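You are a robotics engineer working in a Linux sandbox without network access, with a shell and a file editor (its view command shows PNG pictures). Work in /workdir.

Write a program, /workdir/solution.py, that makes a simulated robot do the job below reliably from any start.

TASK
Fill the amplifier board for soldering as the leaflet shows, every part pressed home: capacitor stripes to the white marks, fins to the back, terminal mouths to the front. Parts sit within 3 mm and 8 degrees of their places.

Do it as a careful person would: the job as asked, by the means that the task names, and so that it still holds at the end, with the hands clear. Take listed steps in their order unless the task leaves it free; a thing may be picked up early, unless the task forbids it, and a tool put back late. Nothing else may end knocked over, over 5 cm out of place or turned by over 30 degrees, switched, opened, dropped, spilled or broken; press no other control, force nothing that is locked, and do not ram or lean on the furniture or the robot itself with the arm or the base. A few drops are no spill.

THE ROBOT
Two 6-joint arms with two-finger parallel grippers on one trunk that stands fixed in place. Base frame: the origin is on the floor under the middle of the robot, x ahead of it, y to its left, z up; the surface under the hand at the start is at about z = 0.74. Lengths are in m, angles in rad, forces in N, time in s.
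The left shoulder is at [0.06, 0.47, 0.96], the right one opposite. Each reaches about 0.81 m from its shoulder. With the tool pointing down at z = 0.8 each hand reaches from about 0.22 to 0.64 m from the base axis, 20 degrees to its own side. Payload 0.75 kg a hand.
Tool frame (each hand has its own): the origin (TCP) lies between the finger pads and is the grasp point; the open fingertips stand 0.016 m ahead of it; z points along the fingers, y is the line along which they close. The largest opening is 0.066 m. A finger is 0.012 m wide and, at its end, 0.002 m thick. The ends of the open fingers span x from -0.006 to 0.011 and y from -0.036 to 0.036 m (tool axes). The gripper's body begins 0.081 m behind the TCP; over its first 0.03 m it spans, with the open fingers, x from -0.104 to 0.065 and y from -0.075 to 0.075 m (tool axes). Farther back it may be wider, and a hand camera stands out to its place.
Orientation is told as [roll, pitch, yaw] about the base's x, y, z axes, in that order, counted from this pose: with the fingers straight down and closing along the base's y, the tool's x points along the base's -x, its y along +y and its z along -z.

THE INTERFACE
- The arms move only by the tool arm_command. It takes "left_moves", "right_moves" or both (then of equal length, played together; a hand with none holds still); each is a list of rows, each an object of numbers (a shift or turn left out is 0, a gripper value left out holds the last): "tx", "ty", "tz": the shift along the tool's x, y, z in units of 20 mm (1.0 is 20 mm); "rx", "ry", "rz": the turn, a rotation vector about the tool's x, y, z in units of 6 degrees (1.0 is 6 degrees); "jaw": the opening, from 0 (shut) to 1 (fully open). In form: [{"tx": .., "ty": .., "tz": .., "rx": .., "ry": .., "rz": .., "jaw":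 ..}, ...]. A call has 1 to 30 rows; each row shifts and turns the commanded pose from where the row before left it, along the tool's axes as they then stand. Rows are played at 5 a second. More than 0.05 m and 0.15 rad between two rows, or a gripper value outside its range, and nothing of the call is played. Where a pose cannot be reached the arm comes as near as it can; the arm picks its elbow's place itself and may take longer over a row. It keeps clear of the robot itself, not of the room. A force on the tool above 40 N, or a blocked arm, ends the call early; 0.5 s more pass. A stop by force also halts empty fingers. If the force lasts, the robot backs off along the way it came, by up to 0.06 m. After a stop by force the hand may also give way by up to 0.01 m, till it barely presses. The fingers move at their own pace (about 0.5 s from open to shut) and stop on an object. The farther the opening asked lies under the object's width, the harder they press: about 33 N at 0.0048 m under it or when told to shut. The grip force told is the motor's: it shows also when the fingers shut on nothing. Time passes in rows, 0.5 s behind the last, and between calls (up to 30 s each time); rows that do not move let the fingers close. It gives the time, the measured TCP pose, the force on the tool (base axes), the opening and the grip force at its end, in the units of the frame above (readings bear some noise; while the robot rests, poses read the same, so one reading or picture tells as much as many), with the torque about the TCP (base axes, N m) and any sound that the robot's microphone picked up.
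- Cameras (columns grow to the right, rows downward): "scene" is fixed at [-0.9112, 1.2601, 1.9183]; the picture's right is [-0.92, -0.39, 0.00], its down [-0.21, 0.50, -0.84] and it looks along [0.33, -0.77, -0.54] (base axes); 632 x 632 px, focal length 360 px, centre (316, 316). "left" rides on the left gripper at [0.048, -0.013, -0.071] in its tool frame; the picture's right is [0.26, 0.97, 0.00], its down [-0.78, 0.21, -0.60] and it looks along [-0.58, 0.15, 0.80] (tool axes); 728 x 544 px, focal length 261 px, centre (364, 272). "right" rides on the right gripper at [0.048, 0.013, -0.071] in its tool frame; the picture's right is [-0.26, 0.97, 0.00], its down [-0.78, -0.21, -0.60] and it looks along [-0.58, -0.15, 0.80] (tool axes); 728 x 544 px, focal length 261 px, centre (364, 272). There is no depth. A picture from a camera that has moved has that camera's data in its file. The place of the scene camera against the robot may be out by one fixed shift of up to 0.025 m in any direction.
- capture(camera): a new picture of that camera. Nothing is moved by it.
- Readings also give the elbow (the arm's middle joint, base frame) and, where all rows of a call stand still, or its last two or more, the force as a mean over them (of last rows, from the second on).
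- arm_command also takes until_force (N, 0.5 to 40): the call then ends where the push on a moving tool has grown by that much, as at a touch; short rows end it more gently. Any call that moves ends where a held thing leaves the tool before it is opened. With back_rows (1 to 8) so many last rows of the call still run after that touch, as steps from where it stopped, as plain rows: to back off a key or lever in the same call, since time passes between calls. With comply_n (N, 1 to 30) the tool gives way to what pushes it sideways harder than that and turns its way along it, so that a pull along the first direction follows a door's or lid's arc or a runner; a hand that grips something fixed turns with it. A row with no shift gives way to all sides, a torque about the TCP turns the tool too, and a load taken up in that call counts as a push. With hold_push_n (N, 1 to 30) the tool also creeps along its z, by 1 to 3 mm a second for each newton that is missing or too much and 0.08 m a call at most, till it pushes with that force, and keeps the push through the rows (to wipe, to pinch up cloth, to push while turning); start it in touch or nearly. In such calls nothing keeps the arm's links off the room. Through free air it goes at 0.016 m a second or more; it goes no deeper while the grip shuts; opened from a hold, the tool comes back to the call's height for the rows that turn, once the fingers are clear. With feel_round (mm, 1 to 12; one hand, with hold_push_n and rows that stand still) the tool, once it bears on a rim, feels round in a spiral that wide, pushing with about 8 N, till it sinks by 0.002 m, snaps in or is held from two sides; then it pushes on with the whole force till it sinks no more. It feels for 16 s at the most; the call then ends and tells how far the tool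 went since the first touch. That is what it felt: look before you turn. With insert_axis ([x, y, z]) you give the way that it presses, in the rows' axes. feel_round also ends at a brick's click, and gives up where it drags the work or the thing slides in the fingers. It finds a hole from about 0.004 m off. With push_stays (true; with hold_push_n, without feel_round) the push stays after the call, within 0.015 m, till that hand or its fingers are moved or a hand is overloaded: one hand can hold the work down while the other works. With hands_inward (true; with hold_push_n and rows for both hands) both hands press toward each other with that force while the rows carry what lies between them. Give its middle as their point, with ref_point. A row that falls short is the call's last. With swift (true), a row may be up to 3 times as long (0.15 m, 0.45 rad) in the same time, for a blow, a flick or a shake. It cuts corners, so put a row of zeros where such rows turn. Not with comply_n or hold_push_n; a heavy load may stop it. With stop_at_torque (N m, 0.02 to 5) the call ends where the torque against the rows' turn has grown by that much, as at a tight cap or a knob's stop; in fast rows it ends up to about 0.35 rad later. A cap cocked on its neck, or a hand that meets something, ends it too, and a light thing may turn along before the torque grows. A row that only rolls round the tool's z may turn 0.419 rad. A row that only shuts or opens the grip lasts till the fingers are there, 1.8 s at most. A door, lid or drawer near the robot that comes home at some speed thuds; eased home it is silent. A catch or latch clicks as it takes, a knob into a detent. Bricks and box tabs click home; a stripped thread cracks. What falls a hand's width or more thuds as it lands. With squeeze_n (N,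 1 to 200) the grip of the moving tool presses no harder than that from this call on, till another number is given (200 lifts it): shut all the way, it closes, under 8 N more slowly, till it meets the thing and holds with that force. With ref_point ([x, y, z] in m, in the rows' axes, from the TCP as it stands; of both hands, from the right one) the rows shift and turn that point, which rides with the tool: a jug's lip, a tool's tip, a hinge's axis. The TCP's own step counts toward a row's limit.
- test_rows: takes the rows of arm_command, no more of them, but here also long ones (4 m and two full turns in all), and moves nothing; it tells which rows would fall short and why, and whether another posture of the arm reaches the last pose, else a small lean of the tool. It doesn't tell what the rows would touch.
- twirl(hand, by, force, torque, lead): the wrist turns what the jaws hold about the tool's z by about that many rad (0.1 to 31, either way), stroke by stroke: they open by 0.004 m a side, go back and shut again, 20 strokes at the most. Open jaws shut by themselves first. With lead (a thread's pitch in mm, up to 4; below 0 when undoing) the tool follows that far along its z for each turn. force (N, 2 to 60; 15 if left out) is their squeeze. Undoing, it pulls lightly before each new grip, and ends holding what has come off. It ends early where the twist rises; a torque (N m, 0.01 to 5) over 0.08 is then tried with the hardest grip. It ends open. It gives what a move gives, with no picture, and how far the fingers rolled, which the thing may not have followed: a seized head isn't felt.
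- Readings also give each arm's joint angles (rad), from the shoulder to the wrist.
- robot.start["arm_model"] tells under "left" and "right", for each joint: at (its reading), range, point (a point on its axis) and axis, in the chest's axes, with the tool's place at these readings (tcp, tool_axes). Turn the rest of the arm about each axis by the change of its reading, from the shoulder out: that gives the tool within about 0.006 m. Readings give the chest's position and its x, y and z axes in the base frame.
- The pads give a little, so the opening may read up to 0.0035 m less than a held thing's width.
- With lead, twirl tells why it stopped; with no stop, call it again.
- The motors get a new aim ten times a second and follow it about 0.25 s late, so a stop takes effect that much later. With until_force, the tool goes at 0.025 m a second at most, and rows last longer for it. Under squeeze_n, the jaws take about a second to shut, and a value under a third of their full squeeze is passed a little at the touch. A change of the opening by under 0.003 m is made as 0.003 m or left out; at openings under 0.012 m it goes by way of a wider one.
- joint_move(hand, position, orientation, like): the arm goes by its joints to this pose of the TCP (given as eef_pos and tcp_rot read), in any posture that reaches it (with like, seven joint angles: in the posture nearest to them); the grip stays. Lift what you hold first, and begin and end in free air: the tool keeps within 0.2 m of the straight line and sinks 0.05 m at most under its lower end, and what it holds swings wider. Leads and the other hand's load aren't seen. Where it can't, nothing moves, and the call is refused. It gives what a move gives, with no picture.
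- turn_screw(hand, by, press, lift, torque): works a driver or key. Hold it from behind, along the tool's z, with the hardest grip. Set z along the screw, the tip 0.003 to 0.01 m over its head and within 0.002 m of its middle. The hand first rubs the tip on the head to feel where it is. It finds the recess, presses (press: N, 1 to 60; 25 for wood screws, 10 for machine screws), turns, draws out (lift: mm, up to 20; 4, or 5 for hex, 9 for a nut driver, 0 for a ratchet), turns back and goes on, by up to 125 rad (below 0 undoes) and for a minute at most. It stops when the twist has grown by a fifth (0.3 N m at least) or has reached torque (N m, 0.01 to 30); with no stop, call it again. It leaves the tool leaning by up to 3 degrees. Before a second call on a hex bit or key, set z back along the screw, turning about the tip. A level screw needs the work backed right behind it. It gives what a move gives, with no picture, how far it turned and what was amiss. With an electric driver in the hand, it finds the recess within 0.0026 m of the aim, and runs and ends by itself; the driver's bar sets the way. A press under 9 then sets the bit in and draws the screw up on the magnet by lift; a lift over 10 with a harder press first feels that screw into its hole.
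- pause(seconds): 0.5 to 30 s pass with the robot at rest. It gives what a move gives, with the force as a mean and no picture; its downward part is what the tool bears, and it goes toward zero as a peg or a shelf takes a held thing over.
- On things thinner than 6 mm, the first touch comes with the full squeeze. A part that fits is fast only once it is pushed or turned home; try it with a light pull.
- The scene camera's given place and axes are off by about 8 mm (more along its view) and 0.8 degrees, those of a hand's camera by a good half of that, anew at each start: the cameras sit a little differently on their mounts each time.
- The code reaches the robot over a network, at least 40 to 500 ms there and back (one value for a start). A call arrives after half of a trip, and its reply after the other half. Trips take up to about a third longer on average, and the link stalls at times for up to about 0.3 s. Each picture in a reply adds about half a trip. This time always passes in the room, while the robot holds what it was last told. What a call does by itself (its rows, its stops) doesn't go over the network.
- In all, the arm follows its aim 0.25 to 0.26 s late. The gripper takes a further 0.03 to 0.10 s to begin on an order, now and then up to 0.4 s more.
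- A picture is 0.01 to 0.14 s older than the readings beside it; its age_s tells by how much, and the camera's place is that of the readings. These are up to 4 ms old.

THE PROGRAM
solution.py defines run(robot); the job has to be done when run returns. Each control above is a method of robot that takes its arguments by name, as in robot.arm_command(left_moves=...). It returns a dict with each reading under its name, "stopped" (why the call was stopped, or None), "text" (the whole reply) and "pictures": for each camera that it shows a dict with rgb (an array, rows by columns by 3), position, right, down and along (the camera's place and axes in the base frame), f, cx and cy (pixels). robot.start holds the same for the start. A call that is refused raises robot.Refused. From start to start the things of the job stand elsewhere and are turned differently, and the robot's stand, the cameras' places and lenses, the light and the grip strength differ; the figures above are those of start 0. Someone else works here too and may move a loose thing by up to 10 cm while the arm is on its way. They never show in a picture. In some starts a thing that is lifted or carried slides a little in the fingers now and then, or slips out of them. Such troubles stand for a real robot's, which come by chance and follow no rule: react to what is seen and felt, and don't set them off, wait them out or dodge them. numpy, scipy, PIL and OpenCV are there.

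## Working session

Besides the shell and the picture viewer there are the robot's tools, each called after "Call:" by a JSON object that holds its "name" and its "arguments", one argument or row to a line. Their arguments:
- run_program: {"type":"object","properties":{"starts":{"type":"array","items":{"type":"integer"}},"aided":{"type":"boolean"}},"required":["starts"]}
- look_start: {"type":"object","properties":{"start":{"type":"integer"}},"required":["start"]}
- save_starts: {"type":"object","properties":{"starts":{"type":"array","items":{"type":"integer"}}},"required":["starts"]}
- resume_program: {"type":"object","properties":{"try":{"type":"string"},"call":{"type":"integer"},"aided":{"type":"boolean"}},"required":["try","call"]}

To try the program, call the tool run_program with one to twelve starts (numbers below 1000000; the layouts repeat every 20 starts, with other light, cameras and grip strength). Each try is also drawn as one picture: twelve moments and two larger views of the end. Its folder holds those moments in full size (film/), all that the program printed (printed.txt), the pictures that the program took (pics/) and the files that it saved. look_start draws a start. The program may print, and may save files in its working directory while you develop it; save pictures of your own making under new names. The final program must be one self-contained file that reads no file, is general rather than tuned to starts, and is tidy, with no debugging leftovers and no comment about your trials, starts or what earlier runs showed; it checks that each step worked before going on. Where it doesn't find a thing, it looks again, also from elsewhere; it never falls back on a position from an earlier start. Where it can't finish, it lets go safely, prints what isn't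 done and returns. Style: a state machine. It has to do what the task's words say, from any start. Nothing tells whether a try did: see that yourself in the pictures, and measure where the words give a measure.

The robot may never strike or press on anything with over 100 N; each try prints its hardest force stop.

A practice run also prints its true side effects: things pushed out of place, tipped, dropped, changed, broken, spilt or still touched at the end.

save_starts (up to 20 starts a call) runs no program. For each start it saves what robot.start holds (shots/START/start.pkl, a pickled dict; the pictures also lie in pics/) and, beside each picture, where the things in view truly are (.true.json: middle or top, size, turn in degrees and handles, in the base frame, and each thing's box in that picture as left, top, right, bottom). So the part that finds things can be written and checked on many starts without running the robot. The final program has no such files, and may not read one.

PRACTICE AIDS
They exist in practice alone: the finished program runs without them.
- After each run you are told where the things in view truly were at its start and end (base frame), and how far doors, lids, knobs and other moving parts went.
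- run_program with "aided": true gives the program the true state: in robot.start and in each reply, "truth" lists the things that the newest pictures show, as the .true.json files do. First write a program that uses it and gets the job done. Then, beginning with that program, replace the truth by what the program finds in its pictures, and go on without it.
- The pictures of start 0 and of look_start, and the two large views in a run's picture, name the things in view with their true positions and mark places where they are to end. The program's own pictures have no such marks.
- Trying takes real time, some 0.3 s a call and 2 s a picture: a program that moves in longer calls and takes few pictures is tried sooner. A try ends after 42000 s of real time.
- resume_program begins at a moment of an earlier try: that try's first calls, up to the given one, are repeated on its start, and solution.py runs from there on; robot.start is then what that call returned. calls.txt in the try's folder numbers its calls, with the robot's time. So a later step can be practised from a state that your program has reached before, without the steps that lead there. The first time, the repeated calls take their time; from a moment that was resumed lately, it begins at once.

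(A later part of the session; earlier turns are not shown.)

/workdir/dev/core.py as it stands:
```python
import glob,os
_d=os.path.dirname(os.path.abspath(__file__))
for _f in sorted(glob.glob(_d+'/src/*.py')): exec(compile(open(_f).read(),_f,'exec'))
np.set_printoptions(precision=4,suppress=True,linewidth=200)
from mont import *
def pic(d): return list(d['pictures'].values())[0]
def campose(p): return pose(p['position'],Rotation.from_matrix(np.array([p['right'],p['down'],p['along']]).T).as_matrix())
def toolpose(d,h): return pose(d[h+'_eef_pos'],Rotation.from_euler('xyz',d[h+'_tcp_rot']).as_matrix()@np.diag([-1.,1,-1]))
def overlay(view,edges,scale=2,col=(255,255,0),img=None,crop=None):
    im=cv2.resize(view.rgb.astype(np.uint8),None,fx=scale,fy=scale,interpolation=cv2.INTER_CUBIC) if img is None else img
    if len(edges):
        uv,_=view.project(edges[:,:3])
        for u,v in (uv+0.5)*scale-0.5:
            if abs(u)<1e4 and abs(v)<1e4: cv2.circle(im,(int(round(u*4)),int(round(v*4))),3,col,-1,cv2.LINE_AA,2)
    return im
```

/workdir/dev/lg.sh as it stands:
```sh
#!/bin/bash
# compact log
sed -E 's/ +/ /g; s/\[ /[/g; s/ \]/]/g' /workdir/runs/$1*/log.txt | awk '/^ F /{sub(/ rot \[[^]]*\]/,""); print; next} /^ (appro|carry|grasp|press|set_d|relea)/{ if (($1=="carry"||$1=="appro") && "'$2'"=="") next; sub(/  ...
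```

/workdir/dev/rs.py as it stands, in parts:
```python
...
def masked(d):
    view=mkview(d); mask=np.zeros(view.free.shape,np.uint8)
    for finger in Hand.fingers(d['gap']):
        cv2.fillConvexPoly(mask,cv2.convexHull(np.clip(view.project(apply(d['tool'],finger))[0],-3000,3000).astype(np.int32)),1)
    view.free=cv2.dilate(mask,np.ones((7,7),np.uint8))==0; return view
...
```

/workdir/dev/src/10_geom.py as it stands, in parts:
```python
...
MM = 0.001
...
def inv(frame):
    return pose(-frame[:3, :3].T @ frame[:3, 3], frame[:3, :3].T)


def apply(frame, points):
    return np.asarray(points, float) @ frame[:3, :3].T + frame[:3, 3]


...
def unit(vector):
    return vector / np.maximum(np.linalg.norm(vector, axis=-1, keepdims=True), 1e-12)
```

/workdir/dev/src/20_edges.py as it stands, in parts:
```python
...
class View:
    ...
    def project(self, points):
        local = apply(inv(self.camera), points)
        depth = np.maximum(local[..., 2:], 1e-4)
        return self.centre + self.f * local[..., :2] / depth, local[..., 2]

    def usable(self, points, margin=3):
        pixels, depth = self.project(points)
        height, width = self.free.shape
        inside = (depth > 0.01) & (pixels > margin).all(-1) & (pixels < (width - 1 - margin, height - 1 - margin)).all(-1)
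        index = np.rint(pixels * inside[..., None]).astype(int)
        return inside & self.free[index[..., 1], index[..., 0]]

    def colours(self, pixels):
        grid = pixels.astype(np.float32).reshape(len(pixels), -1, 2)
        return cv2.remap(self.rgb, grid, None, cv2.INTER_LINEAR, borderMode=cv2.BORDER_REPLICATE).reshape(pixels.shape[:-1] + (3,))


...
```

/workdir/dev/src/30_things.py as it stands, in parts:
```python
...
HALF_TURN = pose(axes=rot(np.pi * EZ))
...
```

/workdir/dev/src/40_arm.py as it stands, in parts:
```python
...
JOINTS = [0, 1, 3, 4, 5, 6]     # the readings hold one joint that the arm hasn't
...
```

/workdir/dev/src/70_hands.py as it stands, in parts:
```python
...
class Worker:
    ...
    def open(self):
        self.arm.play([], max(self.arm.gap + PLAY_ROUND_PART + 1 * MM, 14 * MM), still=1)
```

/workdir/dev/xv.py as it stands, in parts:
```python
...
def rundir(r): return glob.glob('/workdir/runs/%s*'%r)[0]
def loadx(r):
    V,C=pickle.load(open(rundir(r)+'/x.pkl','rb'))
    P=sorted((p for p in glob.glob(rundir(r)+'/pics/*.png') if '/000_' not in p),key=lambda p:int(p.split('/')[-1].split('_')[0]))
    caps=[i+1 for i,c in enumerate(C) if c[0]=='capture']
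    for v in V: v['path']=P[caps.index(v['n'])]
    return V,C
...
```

View /tmp/m.png

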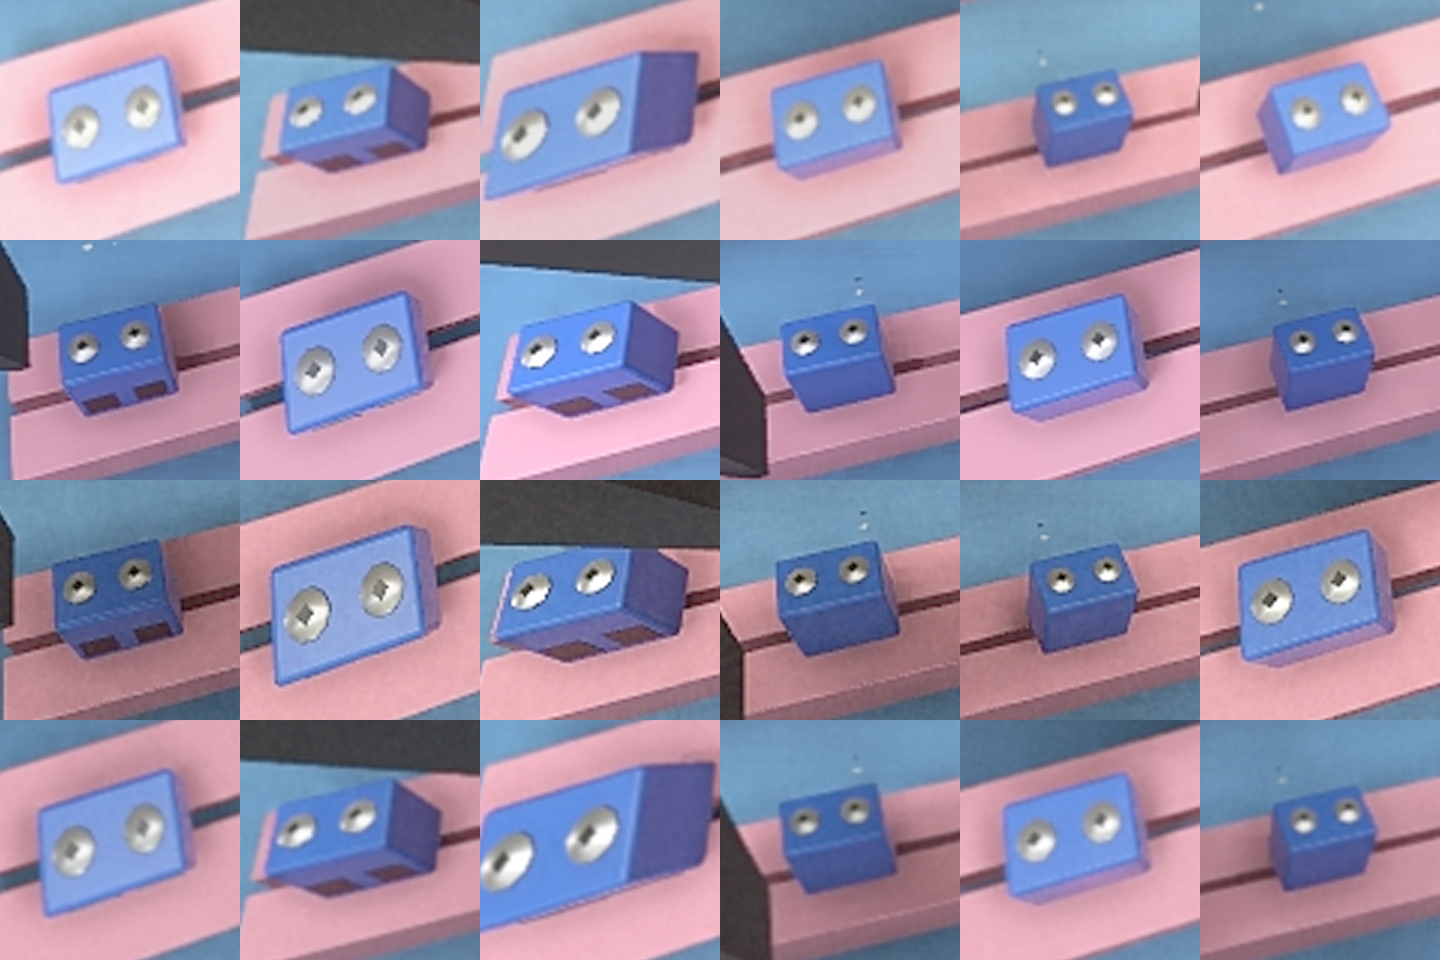

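```bash
cd /workdir/dev && ./lg.sh 021_start6 | head -40; echo; ./lg.sh 021_start8 | head -30; cat pl2.py
```

```text
stock 20 59 160 big 76,210 big 76,350f medi0,210 medi75,-350 tran75,-210 rela76,-280f tran76,280 term0,-280f slim-75,-350 resi-75,210 term-75,-210 slim-75,280f resi-75,-2
fuse [-43. 113.] [-105.6 45.6] left hd -90 ln 6 h 5 -> board call 59 t 160
 grasp v27 mv 0.3 fit 0.60 [0.7 -0. -0.9] [-0.1 0. -0.4] gap 8.5 ([0.456, 0.048], -90.0, 11, 0.796)
 press v29 mv 2.4 fit 0.63 [0.1 -0.1 -0.1] [-0. 0.2 0.] gap 8.5 ([0.531, 0.113], -90.0, 12, 0.811)
 TROUBLE PRESS_HOME the fuse can't be brought over its seat call 103
 press v31 mv 0.4 fit 0.67 [0.1 -0.1 -0.2] [-0. -0. 0.1] gap 8.5 ([0.532, 0.112], -90.0, 13, 0.815)
 land [1. 0.4 3.7] [-0.2 -0. 0.1] calls 12
[0. 5.][-0.4 1.1 3.3] 10 |[0. 10.][-0.7 0.9 2.4] 15 |[0.2 14.][-0.9 0.7 -1.3] 16.] snap |
 relea v32 mv 0.5 fit 0.66 [0. 0.8 -0.2] [0.2 0. -0.1] gap 17.8 ([0.532, 0.114], -90.0, 11, 0.795)
fuse [-43. 62.] [-105.7 -45.1] left hd -90 ln 24 h 5 -> board call 127 t 407
 grasp v34 mv 2.4 fit 0.62 [-0.7 0. -0.3] [-0.2 -0. -0.5] gap 8.5 ([0.46, -0.045], -90.0, 12, 0.8)
 press v36 mv 0.6 fit 0.60 [0.1 -0.1 -0.1] [-0. 0.2 -0.] gap 8.5 ([0.532, 0.062], -90.0, 13, 0.812)
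 land [0.3 0.4 4.6] [-0.1 0.1 0.2] calls 2
[0. 5.][-0.2 0.1 3.3] 11 |[0. 10.][-0.4 0.2 3.] 17 |[0. 14.][-0.7 0.1 3.] 23 |[0.1 18.][-0.8 0.2 3.] 26 |[0.4 22.][-1.1 0.5 3.] 33 |
 press v37 mv 1.1 fit 0.61 [0. -0. -0.1] [0. 0. 0.1] gap 8.5 ([0.531, 0.064], -90.0, 11, 0.806)
 land [0.2 0.1 4.8] [-0.3 -0.1 0.1] calls 1
[0. 5.][0.1 0.4 3.4] 12 |[0. 10.][-0.2 0.4 3.3] 16 |[0. 14.][-0.6 0.5 3.3] 24 |[0.1 18.][-0.9 0.7 3.3] 29 |[0.3 22.][-1.3 0.7 3.3] 33 |
 press v38 mv 1.4 fit 0.62 [0.1 0. 0.] [-0.1 0.3 -0.2] gap 8.5 ([0.532, 0.064], -90.0, 12, 0.81)
 land [0.5 0. 4.1] [-0.2 -0.3 0.4] calls 7
[0. 5.][-0.2 0.8 3.4] 12 |[0. 10.][-0.7 0.6 3.3] 17 |[0.1 14.][-0.9 0.7 3.3] 23 |[0.4 18.][-1.2 0.8 3.2] 27 |
 press v39 mv 2.5 fit 0.63 [0. -0. -0.1] [0. 0. 0.1] gap 8.5 ([0.529, 0.067], -91.0, 12, 0.811)
 land [0.4 0.2 5.] [-0.2 -0.2 0.4] calls 5
[0. 5.][-0. 0.5 4.] 10 |[0. 10.][0. 0.3 3.5] 16 |[0. 14.][-0.3 0.4 3.4] 22 |[0. 18.][-0.5 0.4 3.3] 25 |[0. 22.][-0.8 0.9 3.2] 33 |
 TROUBLE PRESS_HOME the fuse doesn't go in call 186
 press v41 mv 0.5 fit 0.63 [-0. -0. 0.1] [-0. -0. -0.] gap 8.5 ([0.532, 0.065], -90.0, 12, 0.812)
 land [0.2 0.4 5.1] [-0.2 0.1 0.1] calls 19
[0. 5.][-0.5 0.3 3.7] 9 |[0. 10.][-0.5 0.4 3.1] 17 |[0. 14.][-0.8 0.4 3.1] 20 |[0.3 18.][-1.2 0.3 3.1] 26 |
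 press v42 mv 1.1 fit 0.62 [0. -0. -0.] [-0. 0.1 -0.] gap 8.5 ([0.529, 0.066], -90.0, 12, 0.811)
 land [0.3 0.2 4.7] [-0.2 0.2 0.2] calls 2
[0. 5.][-0.3 0.3 3.8] 10 |[0. 10.][-0.5 0.3 3.5] 17 |[0. 14.][-0.7 0.4 3.5] 22 |[0.1 18.][-1. 0.5 3.2] 27 |
 press v43 mv 1.0 fit 0.64 [-0. 0. -0.] [-0. -0.1 -0.] gap 8.5 ([0.531, 0.067], -91.0, 12, 0.811)
 land [0.6 -0.3 4.8] [-0.3 0. 0.1] calls 2
[0. 5.][0.3 0.7 4.3] 10 |[0. 10.][0.1 0.5 3.2] 16 |[0. 14.][0.1 0.2 1.9] 18 |[0. 18.][0.4 0.2 0.7] 23 |[0. 22.][0.5 0.1 -0.1] 29 |[0. 25.][0.7 0.1 -1.2] 29 |[-0.1 28.][1. -0.1 -2.4] 33 |
 ! 236 ['stopped in row 2 (left hand): the force on the tool passed its limit at 41 N (the readings are from after the stop); the commanded pose is now the measured one']
[-0.5 31.][1.2 -0.5 -2.5] 1 |
 press v44 mv 2.9 fit 0.35/0.61 [-2.1 0.1 -3.8] [0.1 -18.6 0.5] gap 8.9 ([0.53, 0.072], -91.0, 23, 0.813)
 TROUBLE PRESS_HOME the arm was stopped call 239
 TROUBLE CARRY a pose is out of reach call 240

 v0 0.89/0.89/0.74 mv 3.5 [-2. 2.8 -0.6]
stock 20 60 143 big 75,210 big 75,350f medi0,210 tran76,280 tran76,-210 medi75,-350 rela76,-280f slim-75,-350 slim-75,280f resi-75,210 resi0,280 rect-75,350 term0,-280f c
fuse [-43. 113.] [-105.6 45.5] left hd -90 ln 6 h 5 -> board call 60 t 143
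 grasp v27 mv 0.5 fit 0.61 [-0. -0. -0.1] [-0. 0.3 -0.4] gap 8.7 ([0.456, 0.048], -90.0, 9, 0.795)
 press v29 mv 0.2 fit 0.67 [0.1 -0. -0.] [-0. 0. 0.] gap 8.7 ([0.531, 0.112], -90.0, 10, 0.814)
 land [0. 0.1 4.] [-0.2 -0.4 -0.2] calls 9
[0. 5.][-0.4 0. 2.7] 12 |[0. 10.][-0.5 0.1 1.3] 14 |[0. 14.][-0.6 0.1 0.9] 20 |[0.1 18.][-0.8 0.1 0.9] 26 |[0.3 22.][-1. 0.1 0.8] 30 |[0.6 25.][-1. 0.2 0.8] 33 |[1. 28.][-1.1 0.1 0.6] 39 |
 press v30 mv 4.8 fit 0.59 [-0.3 0. -0.2] [0. -1.9 0.2] gap 8.7 ([0.526, 0.113], -89.0, 10, 0.797)
 land [0.6 -0.4 9.2] [0.1 -0.2 -0.3] calls 5
[0. 5.][0.4 0.6 9.1] 10 |[0. 10.][0.1 0.2 8.7] 14 |[0. 14.][-0.1 -2.9 3.3] 17 |
 press v31 mv 5.5 fit 0.51 [-0.6 0.2 -1.4] [0.1 1.2 -0.5] gap 8.7 ([0.527, 0.113], -89.0, 34, 0.813)
 land [0.2 -0.3 4.2] [-0.3 -0.3 0.1] calls 3
[0. 5.][0.1 0.1 2.1] 10 |[0. 10.][-0.1 0.1 2.] 16 |[0. 14.][-0.3 -0. 2.] 19 |[0. 18.][-0.6 0.1 2.5] 22 |[0.1 22.][-0.8 0.2 2.4] 31 |[0.3 25.][-1. 0.2 2.4] 34 |[0.7 28.][-1.4 0.1 2.1] 36 |
 press v32 mv 1.6 fit 0.60 [0.2 -0.1 -0.5] [-0.1 -0.1 0.1] gap 8.7 ([0.522, 0.11], -88.0, 34, 0.814)
 land [0.3 0. 5.] [-0.3 -0.4 0.2] calls 3
[0. 5.][-0.1 0.1 2.5] 10 |[0. 10.][-0.3 -0. 2.5] 16 |[0. 14.][-0.5 -0.2 2.5] 18 |[0. 18.][-0.9 -0.3 2.7] 23 |[0.3 22.][-1.1 -0.4 2.7] 29 |
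 TROUBLE PRESS_HOME the fuse doesn't go in call 130
 press v34 mv 0.2 fit 0.56 [0.1 -0.1 -0.2] [-0.1 0.2 0.] gap 8.7 ([0.519, 0.113], -88.0, 34, 0.81)
 land [0.3 0.1 4.1] [-0.3 -0.1 0.] calls 5
[0. 5.][-0.2 0.4 3.4] 13 |[0. 10.][-0.4 0.4 3.4] 18 |[0. 14.][-0.5 0.4 3.3] 24 |[0. 18.][-0.8 0.4 3.4] 29 |[0.2 22.][-0.7 0.2 3.5] 28 |
 press v35 mv 0.2 fit 0.59 [0.1 -0. -0.1] [-0. 0.2 0.] gap 8.7 ([0.519, 0.114], -88.0, 34, 0.811)
 land [0.8 0.4 4.2] [0. -0.2 -0.] calls 3
[0. 5.][-0.3 0.7 3.7] 16 |[0. 10.][-0.4 0.8 3.6] 18 |[0. 14.][-0.7 0.8 3.6] 22 |[0.1 18.][-0.8 0.8 3.6] 26 |[0.3 22.][-1.3 0.9 3.6] 32 |
 press v36 mv 0.7 fit 0.63 [0.1 0. -0.1] [-0. 0.4 -0.1] gap 8.7 ([0.521, 0.113], -88.0, 35, 0.811)
 land [0.3 0.5 4.4] [-0.2 -0. 0.3] calls 2
[0. 5.][-0.7 0.3 3.8] 13 |[0.2 10.][-0.9 0.2 3.9] 18 |
 press v37 mv 0.9 fit 0.66 [0. -0. -0.] [-0. 0. 0.2] gap 8.7 ([0.52, 0.115], -88.0, 35, 0.81)
 land [0. 0.4 4.4] [-0.2 -0.2 0.3] calls 2
[0. 5.][-0.4 0.4 3.6] 12 |[0. 10.][-0.6 0.3 3.6] 18 |[0.1 14.][-0.7 0.3 3.6] 22 |[0.2 18.][-0.8 0.4 3.6] 29 |[0.5 22.][-1.3 0.2 3.6] 28 |
 TROUBLE PRESS_HOME the fuse doesn't go in call 174
from core import *
import pickle,time
exec(open('xlib.py').read().split('class Rec')[0])
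class Fake:
    start=pickle.load(open('../shots/2/start.pkl','rb')); Refused=Exception
sc=Scene(Fake()); sc.tray.rough=pose((.565,0,.752)); sc.board.rough=pose((.574,0,.7918))
sc.parts=[Part(k,sc.tray,pose((x,y,.7645 if k is not FUSE else .7584),rot(EZ*np.pi*f))) for k,x,y,f in LAYOUT]
def desc(g):
    R=g.tool[:3,:3]; return 'heading %4.0f lean %3.0f h %2.0f w %2.0f'%(np.degrees(np.arctan2(-R[0,1],R[1,1])),np.degrees(np.arcsin(R[2,0]*-1)),apply(g.tool,Hand.PAD)[2]*1e3,g.width*1e3)
if __name__=='__main__':
  for step in LEAFLET:
    places=[Place(*p) for p in step]
    while places:
        kind=places[0].kind; t=time.time()
        e=next_errand(sc,[p for p in places if p.kind is kind],[p for p in sc.parts if p.kind is kind and p.holder is sc.tray]); part=e.part; P=Planner(sc,part)
        print('%-17s'%kind.name,places[0].seats[0][:2,3],part.where[:2,3],e.arm.name,desc(e.grip),'->',e.goal[:2,3],e.goal[0,0].round(),'costs %.0f %.0f %.0f'%(e.grip.cost,P.cost(e.arm,e.grip,part.where),P.cost(e.arm,e.grip,e.goal)),'t %.0f'%(time.time()-t),flush=True)
        part.give(e.fixture,e.goal)
        if e.fixture is sc.board: places.pop(0)
```

```bash
cd /workdir/dev && ./lg.sh 021_start2 | grep -v '^ grasp\|^ press\|^ relea\|^ set_d' | cut -c1-330 | head -90
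```

```text
stock 20 59 139 big 75,210 big 75,350f medi0,210 tran76,-210 tran76,280 rela76,-280f medi75,-350 slim-75,280f slim-75,-350 resi0,280 term0,-280f rect-75,350 coil0,-210 te
fuse [-43. 113.] [-105.6 45.5] left hd -90 ln -0 h 5 -> board call 59 t 140
 land [0.3 -0. 4.2] [0.1 -0.1 0.] calls 6
[0. 5.][-0.3 -0.1 2.7] 9 |[0. 10.][-0.3 0. 1.4] 16 |[0. 14.][0. 0.1 -3.2] 16.] snap |
fuse [-43. 62.] [-105.7 -45.1] left hd -90 ln 21 h 5 -> board call 90 t 221
 land [0.3 -0.1 3.9] [-0.1 -0.3 -0.1] calls 8
[0. 5.][0.4 0.4 2.] 12 |[0. 10.][0.3 0.4 -0.6] 13.] snap |
terminal block [-43. -82.] [-74.9 -209.9] right hd -90 ln -9 h 9 -> board call 122 t 296
terminal block [-43. -82.] [-74.9 -210.4] right hd -90 ln -9 h 9 -> board call 125 t 307
terminal block [-43. -82.] [-74.9 -209.5] right hd 90 ln 9 h 13 -> board call 127 t 316
terminal block [-43. -82.] [-74.9 -209.7] right hd -90 ln -9 h 9 -> board call 129 t 321
 land [0.1 -0.5 6.4] [-0.3 0.2 -0.2] calls 6
[0. 5.][0. 0. 4.7] 10 |[0. 10.][-0.6 0.5 2.5] 17 |[0. 14.][-0.5 0.3 -0.7] 18.] snap |
terminal block [-43. -117.] [0.2 -280.] right hd -90 ln -0 h 9 -> board call 156 t 396
terminal block [-43. -117.] [0.4 -280.1] right hd 90 ln -0 h 9 -> board call 159 t 406
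 land [0.8 0.7 8.8] [0.3 -0.4 -0.1] calls 6
[-0.1 5.][0.1 -0.2 8.4] 6 |[-0.1 10.][-0.1 -0.2 7.7] 14 |[-0.1 14.][-0.7 0. 2.6] 14.] snap |
relay [43. -112.] [75.7 -279.9] right hd 180 ln 6 h 13 -> [-75. -230.] call 187 t 478
 land [0.2 0.1 4.9] [0. -0.1 -0.4] calls 15
[0. 3.][-0.1 -0. 1.9] 5.] snap |[0. 5.][0. -0. 0.8] 13.] snap |
relay [43. -112.] [-74.7 -230.7] right hd 180 ln -24 h 13 -> board call 222 t 547
 land [-0.3 0.9 7.6] [-0.2 -0.3 0.1] calls 4
[0. 5.][0.3 -0.6 5.3] 6 |[0. 10.][0.1 -1. 4.5] 12 |[0. 14.][0.2 -1.2 3.5] 17 |[0. 18.][0.5 -0.6 0.1] 19.] snap |
rectifier [0. 110.] [-75. 349.9] left hd 90 ln -18 h 9 -> board call 248 t 616
 land [0.4 -1.2 5.5] [-0.3 -0.2 0.2] calls 11
[0.4 5.][0.2 -0.1 1.8] 9 |[0.4 10.][0.5 -0.3 -1.8] 15.] snap |
coil [0. -108.] [0.1 -209.9] right hd 40 ln 12 h 13 -> board call 283 t 723
 land [1.1 0.4 7.7] [0.2 -0.2 0.] calls 3
[-0.4 5.][0.4 -0.1 2.2] 8 |[-0.4 10.][-0.4 -0.3 -1.9] 13 |[-0.4 14.][-1.3 -0.1 -4.3] 15 |[0.2 18.][-1.8 0.4 -8.6] 19.] snap |
coil [-43. -47.] [0.1 350.] left hd -50 ln 33 h 13 -> board call 307 t 807
 land [0.4 -0.1 6.9] [0.2 0.1 0.1] calls 6
[0. 5.][0.5 -0.1 5.4] 8 |[0. 10.][0.3 0.3 3.5] 14 |[0. 14.][-0. 0.2 2.1] 18 |[0. 18.][-1.9 0.6 -6.3] 18.] snap |
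resistor [0. -3.] [0.2 280.1] left hd -36 ln 30 h 13 -> board call 342 t 895
 land [0.7 -0.3 7.1] [-0.1 -0. -0.1] calls 20
[-0.1 5.][1. -0.3 5.2] 9 |[-0.5 10.][0.9 -0.2 4.6] 16 |[-0.8 14.][-1.1 0.4 -2.] 16.] snap |
resistor [0. 28.] [-74.9 209.9] left hd -36 ln 24 h 13 -> board call 383 t 1010
 land [0.2 0.4 5.9] [-0.2 0. -0.1] calls 27
[0. 5.][0.1 0.7 4.9] 8 |[0. 10.][0.3 0.7 2.2] 14 |[0. 14.][-0.7 0.7 -1.4] 20.] snap |
resistor [0. -34.] [-74.7 -280.1] right hd -0 ln 33 h 13 -> board call 436 t 1144
 land [0.1 -0.4 5.6] [-0.4 -0. -0.1] calls 6
[0. 5.][-0.1 0.3 4.] 8 |[0. 10.][-0.1 0.4 -0.1] 13.] snap |
resistor [0. -65.] [0.2 -349.9] right hd -0 ln 24 h 17 -> board call 469 t 1219
 land [0.7 -0.6 6.5] [-0.7 -0. -0.] calls 12
[-0.2 5.][0.6 0.6 4.6] 9 |[-0.3 10.][0.6 0.1 -0.5] 14.] snap |
slim capacitor [0. 62.] [-75.1 280.] left hd 130 ln -18 h 9 -> board call 507 t 1305
 land [-0.7 0.9 7.1] [0.2 0.3 -0.] calls 5
[-0.4 5.][0.7 -0.1 5.2] 9 |[-0.5 10.][0.4 -0.1 4.7] 15 |[-0.5 14.][0.5 -0.4 -1.] 17.] snap |
slim capacitor [-43. -15.] [-74.8 -349.8] right hd 60 ln 21 h 13 -> board call 540 t 1391
 land [1. 0.4 7.5] [0. -0.4 -0.1] calls 6
[-0.2 5.][1.4 -0. 4.4] 9 |[-0.8 10.][0.9 0.3 0.] 11 |[-1. 14.][0.3 0.2 -1.2] 17.] snap |
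medium capacitor [43. 23.] [0. 210.1] left hd -50 ln 36 h 17 -> board call 572 t 1478
 land [0.8 -0.4 7.7] [-0.1 -0.4 -0.1] calls 17
[-0.1 5.][1.4 -0.2 6.1] 9 |[-0.7 10.][1. -0.4 5.8] 14 |[-1.1 14.][-2.5 -0.2 -0.1] 16.] snap |
medium capacitor [-43. 18.] [75.3 -349.6] right hd 60 ln 27 h 13 -> board call 612 t 1595
 land [0.7 0.4 7.3] [0.2 -0.1 -0.1] calls 6
[-0.1 5.][0. -0. 4.] 5 |[-0.1 10.][0.2 0.2 1.9] 14 |[-0.1 14.][-0. 0.2 -1.6] 17.] snap |
transistor [41. -20.] [75.5 280.] left hd -41 ln 45 h 29 -> board call 645 t 1677
 TROUBLE GRASP the fingers don't get down to the transistor call 661
transistor [41. -20.] [75.5 279.7] left hd -41 ln 45 h 29 -> board call 663 t 1705
 TROUBLE GRASP the fingers don't hold the transistor as planned call 668
transistor [41. -20.] [75.1 280.3] left hd -41 ln 45 h 29 -> board call 670 t 1721
 TROUBLE GRASP the fingers don't hold the transistor as planned call 679
transistor [41. -20.] [74.7 278.2] left hd -0 ln 9 h 9 -> [0. 355.] call 681 t 1743
 land [-0. -0.9 4.9] [-0.3 -0.1 0.] calls 4
[0. 3.][0.1 -1. 2.4] 2.] snap |[0. 5.][-0.2 -0.9 -0.6] 6.] snap |
transistor [41. -20.] [-0.2 353.2] left hd -41 ln 45 h 29 -> board call 708 t 1797
 TROUBLE GRASP the fingers don't hold the transistor as planned call 718
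transistor [41. -20.] [-0.3 353.4] left hd -41 ln 45 h 29 -> board call 720 t 1816
 ! 733 ['stopped in row 4 (left hand): the held thing left the tool; the commanded pose is now the measured one']
 TROUBLE GRASP the arm was stopped call 733
transistor [41. -20.] [75.6 -210.] right hd 41 ln 39 h 13 -> board call 735 t 1843
 land [-0.7 -0.2 6.1] [0. 0.3 0.] calls 12
[0.1 5.][-0.1 -0.1 4.3] 9 |[0.1 10.][-0. 0.3 2.] 13 |[0.1 14.][-0.5 -0. -1.3] 20.] snap |
stock 19 807 1990 big 75,210 big 75,350f
stock 20 836 2062 big 75,210 big 75,350f tran74,-231f
transistor [41. -64.] [73.7 -230.8] right hd -0 ln -9 h 9 -> [0. -280.] call 836 t 2065
transistor [41. -64.] [76.9 -227.8] right hd -0 ln 36 h 13 -> board call 839 t 2084
 TROUBLE APPROACH the transistor isn't where it was call 842
stock 20 873 2161 big 75,210 big 75,350f tran-2,-228f
big capacitor [43. 66.] [75.2 349.8] left hd -30 ln -0 h 9 -> [0. 205.] call 873 t 2181
 land [0.1 0.1 5.2] [-0. -0.2 0.1] calls 5
[0. 3.][-0.5 0.3 0.4] 2.] snap |
big capacitor [43. 66.] [0.3 205.7] left hd -40 ln 27 h 13 -> board call 899 t 2259
 land [1. -0.1 6.8] [-0. -0.1 0.1] calls 7
[-0.2 5.][1.2 -0. 4.2] 10 |[-0.7 10.][0.5 -0. 2.] 13 |[-0.7 14.][-0.2 0.5 -1.5] 17.] snap |
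big capacitor [43. 113.] [75.3 210.1] left hd -30 ln 21 h 13 -> board call 933 t 2342
 land [0.9 0.2 6.5] [-0.1 -0.3 0.] calls 9
[-0. 5.][0.7 0.5 5.3] 12 |[-0.2 10.][0.6 0. 4.5] 14 |[-0.3 14.][0.2 0.2 1.4] 16 |[-0.3 18.][0.3 0.3 -0.7] 21.] snap |
```

```bash
cd /workdir/dev && cat > t9.py <<'E'
from xv import *
r=sys.argv[1]; V,C=pickle.load(open(rundir(r)+'/x.pkl','rb')); h=sys.argv[4]
a,b=int(sys.argv[2]),int(sys.argv[3]); p0=None
np.set_printoptions(precision=1,suppress=True,linewidth=200)
for i in range(a,b):
    k,kw,rep=C[i]
    if k=='capture': print(i,'capture'); continue
    p=np.array(rep[h+'_eef_pos'])*1e3; q=np.array(rep[h+'_joint angles'])[JOINTS]*1e3
    if p0 is None: p0,q0=p,q
    rows=kw[h+'_moves']; s=np.sum([[r.get(x,0) for x in('tx','ty','tz')] for r in rows],0)*20
    print(i,len(rows),toolpose(rep,h)[:3,:3]@s,p-p0,q-q0,rep[h+'_ft_force'])
E
python3 t9.py 021_start6 71 104 left
```

```text
71 5 [-0.3  0.7 29.4] [0. 0. 0.] [0. 0. 0. 0. 0. 0.] [0.1, 0.4, -1.9]
72 capture
73 6 [72.1 69.  27.7] [74.5 66.2 44.5] [-174.   32. -208.   17.  181. -166.] [-4.8, 2.7, -0.4]
74 capture
75 4 [ -2.8  -0.5 -32.6] [75.6 65.2 17.8] [-172.   51. -157.   14.  103. -175.] [0.9, -0.1, 1.7]
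76 capture
77 capture
78 1 [-0.8 -1.2 -4.1] [72.6 64.7  7.5] [-171.   49. -121.   19.   70. -176.] [2.6, -2.3, 0.4]
79 1 [4.  1.8 2.5] [73.7 63.9 10.2] [-171.   56. -142.   19.   85. -176.] [-6.1, 4.4, 0.3]
80 1 [ 0.8 -0.   8.9] [74.4 64.6  8.7] [-171.   56. -136.   14.   78. -171.] [5.6, -4.1, 0.2]
81 2 [ -3.2   1.3 -20.6] [74.4 65.6  4.6] [-172.   58. -126.   16.   66. -171.] [-5.3, 5.0, 3.3]
82 1 [ 2.3 -5.5 24.4] [73.5 64.1 10. ] [-171.   58. -147.   17.   91. -175.] [-1.1, 1.5, -1.4]
83 1 [ 0.5  4.4 -3.3] [72.6 65.   6.7] [-171.   55. -128.   16.   75. -175.] [6.3, -5.1, -1.3]
84 1 [ 2.  -1.   3.8] [74.4 63.9 10.7] [-171.   53. -138.   16.   78. -175.] [5.0, -3.8, -0.8]
85 3 [ -3.8   3.1 -23.6] [74.5 64.2  4.9] [-169.   56. -124.   14.   59. -175.] [-1.6, -0.3, 2.0]
86 1 [ 3.1 -3.3 23.4] [72.6 65.7  6.7] [-171.   56. -131.   16.   80. -173.] [-0.7, 0.3, -1.5]
87 1 [-0.  0. -0.] [73.  65.5  7.5] [-171.   55. -131.   16.   80. -173.] [-0.3, -0.6, -1.1]
88 1 [1.1 0.3 1.1] [74.4 64.4 12.2] [-171.   55. -147.   16.   91. -173.] [-1.1, 2.3, -1.2]
89 3 [ -3.8   2.7 -24.3] [75.9 63.4  6. ] [-171.   60. -135.   16.   61. -173.] [-1.8, 0.3, 2.8]
90 1 [ 2.8 -2.  23.5] [74.5 65.1  7.8] [-171.   60. -142.   12.   80. -173.] [1.9, -2.5, -0.8]
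91 2 [ -3.6   1.4 -23.4] [74.7 63.5  4.8] [-171.   60. -129.   19.   63. -175.] [0.1, 0.1, 2.8]
92 1 [ 3.4 -1.5 23.4] [73.  65.9  6.3] [-171.   60. -135.   14.   84. -175.] [0.4, -1.1, -1.3]
93 1 [ 0.2 -1.2  0.1] [75.5 64.1 10.3] [-171.   53. -135.   12.   71. -173.] [6.2, -4.4, -1.1]
94 1 [-1.9  1.1 -1.2] [74.4 65.3 10.1] [-171.   53. -135.   12.   80. -173.] [3.3, -3.3, -1.7]
95 3 [ -2.3   1.5 -22.3] [74.7 63.7  4.9] [-171.   55. -121.   19.   54. -173.] [0.3, -0.6, 2.8]
96 1 [ 3.7 -1.5 23.5] [72.8 65.8  8. ] [-171.   48. -119.   14.   71. -178.] [3.3, -1.9, -1.9]
97 1 [ -3.6   1.  -15.3] [72.4 65.2  8.7] [-171.   51. -128.   19.   78. -176.] [-6.1, 3.8, 0.5]
98 1 [1.6 0.5 0.4] [74.2 65.9  8.2] [-171.   53. -131.   10.   77. -171.] [-3.2, 2.5, 0.1]
99 1 [-0.4 -1.1 -0.3] [75.5 64.6  8.5] [-171.   53. -131.   12.   68. -171.] [2.1, -1.6, 0.6]
100 1 [-0.8  0.1  0.1] [74.1 64.4  8.6] [-171.   55. -133.   17.   75. -180.] [-5.5, 4.0, 0.6]
101 2 [-0.4  1.7 -9.1] [74.8 63.7  4.5] [-171.   58. -129.   17.   61. -178.] [0.0, -0.2, 2.9]
102 1 [ 3.4 -2.6 24.9] [74.8 64.6 10.7] [-171.   46. -122.   16.   64. -176.] [6.3, -4.4, -2.0]
103 4 [ 1.1 -0.6 30.4] [74.1 65.3 36.9] [-171.   28. -178.   14.  146. -173.] [0.3, -0.7, -2.8]
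```

```bash
cd /workdir/dev && cat > t10.py <<'E'
from rs import *
grid=np.array([(-6.4,y+dy,dz) for y in(-5,5) for dy in(-1.5,0,1.5) for dz in(-1.5,0,1.5)])
for r in ('021_start2','021_start3','021_start6','021_start8'):
    V,_=loadx(r); first=next(v for v in V if v['parts']); out={0:[],1:[]}
    for d in V:
        if d['tag']!='STOCK' or d['n']>70 or d['hand']!='right': continue
        view=masked(d); eye=view.camera[:3,3]
        for name,F,h in first['parts']:
            if name!='terminal block': continue
            F=d['tray']@inv(first['tray'])@F; flipped=int((inv(d['tray'])@F)[0,3]>-0.03)
            for face in (F,F@HALF_TURN):
                low,high=apply(face,(grid+(0,0,6))*MM),apply(face,(grid+(0,0,14))*MM); c=unit(eye-low.mean(0))@-face[:3,0]
                if c>0.25 and view.usable(np.vstack([low,high])).all():
                    a,b=(np.median(view.colours(view.project(p)[0]),0) for p in(low,high))
                    has=int((face[0,0]>0)!=flipped); out[has].append('%.2f@%.0f:%.2f/%.2f'%(c,np.linalg.norm(eye-low.mean(0))*1e3,a[2]/b[2],(a[2]-a[0])/(b[2]-b[0])))
    print(r,'mouth',*out[1],'\n   blank',*out[0])
E
python3 t10.py
```

```text
021_start2 mouth 0.34@203:0.43/-0.15 0.35@181:0.39/-0.04 
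   blank 0.63@222:0.93/0.90 0.40@190:0.91/0.85 0.61@223:0.93/0.89
021_start3 mouth 0.33@197:0.39/-0.07 0.36@173:0.32/-0.03 
   blank 0.65@215:0.94/0.93 0.46@179:0.93/0.93 0.41@183:0.93/0.92 0.63@216:0.94/0.94
021_start6 mouth 0.33@188:0.38/-0.35 0.36@164:0.28/-0.19 
   blank 0.65@204:0.93/0.93 0.45@168:0.91/0.91 0.41@171:0.91/0.90 0.64@206:0.90/0.90
021_start8 mouth 0.33@190:0.41/-0.06 0.37@168:0.35/0.03 
   blank 0.65@208:0.94/0.93 0.46@171:0.91/0.90 0.41@176:0.91/0.88 0.64@211:0.92/0.92
```

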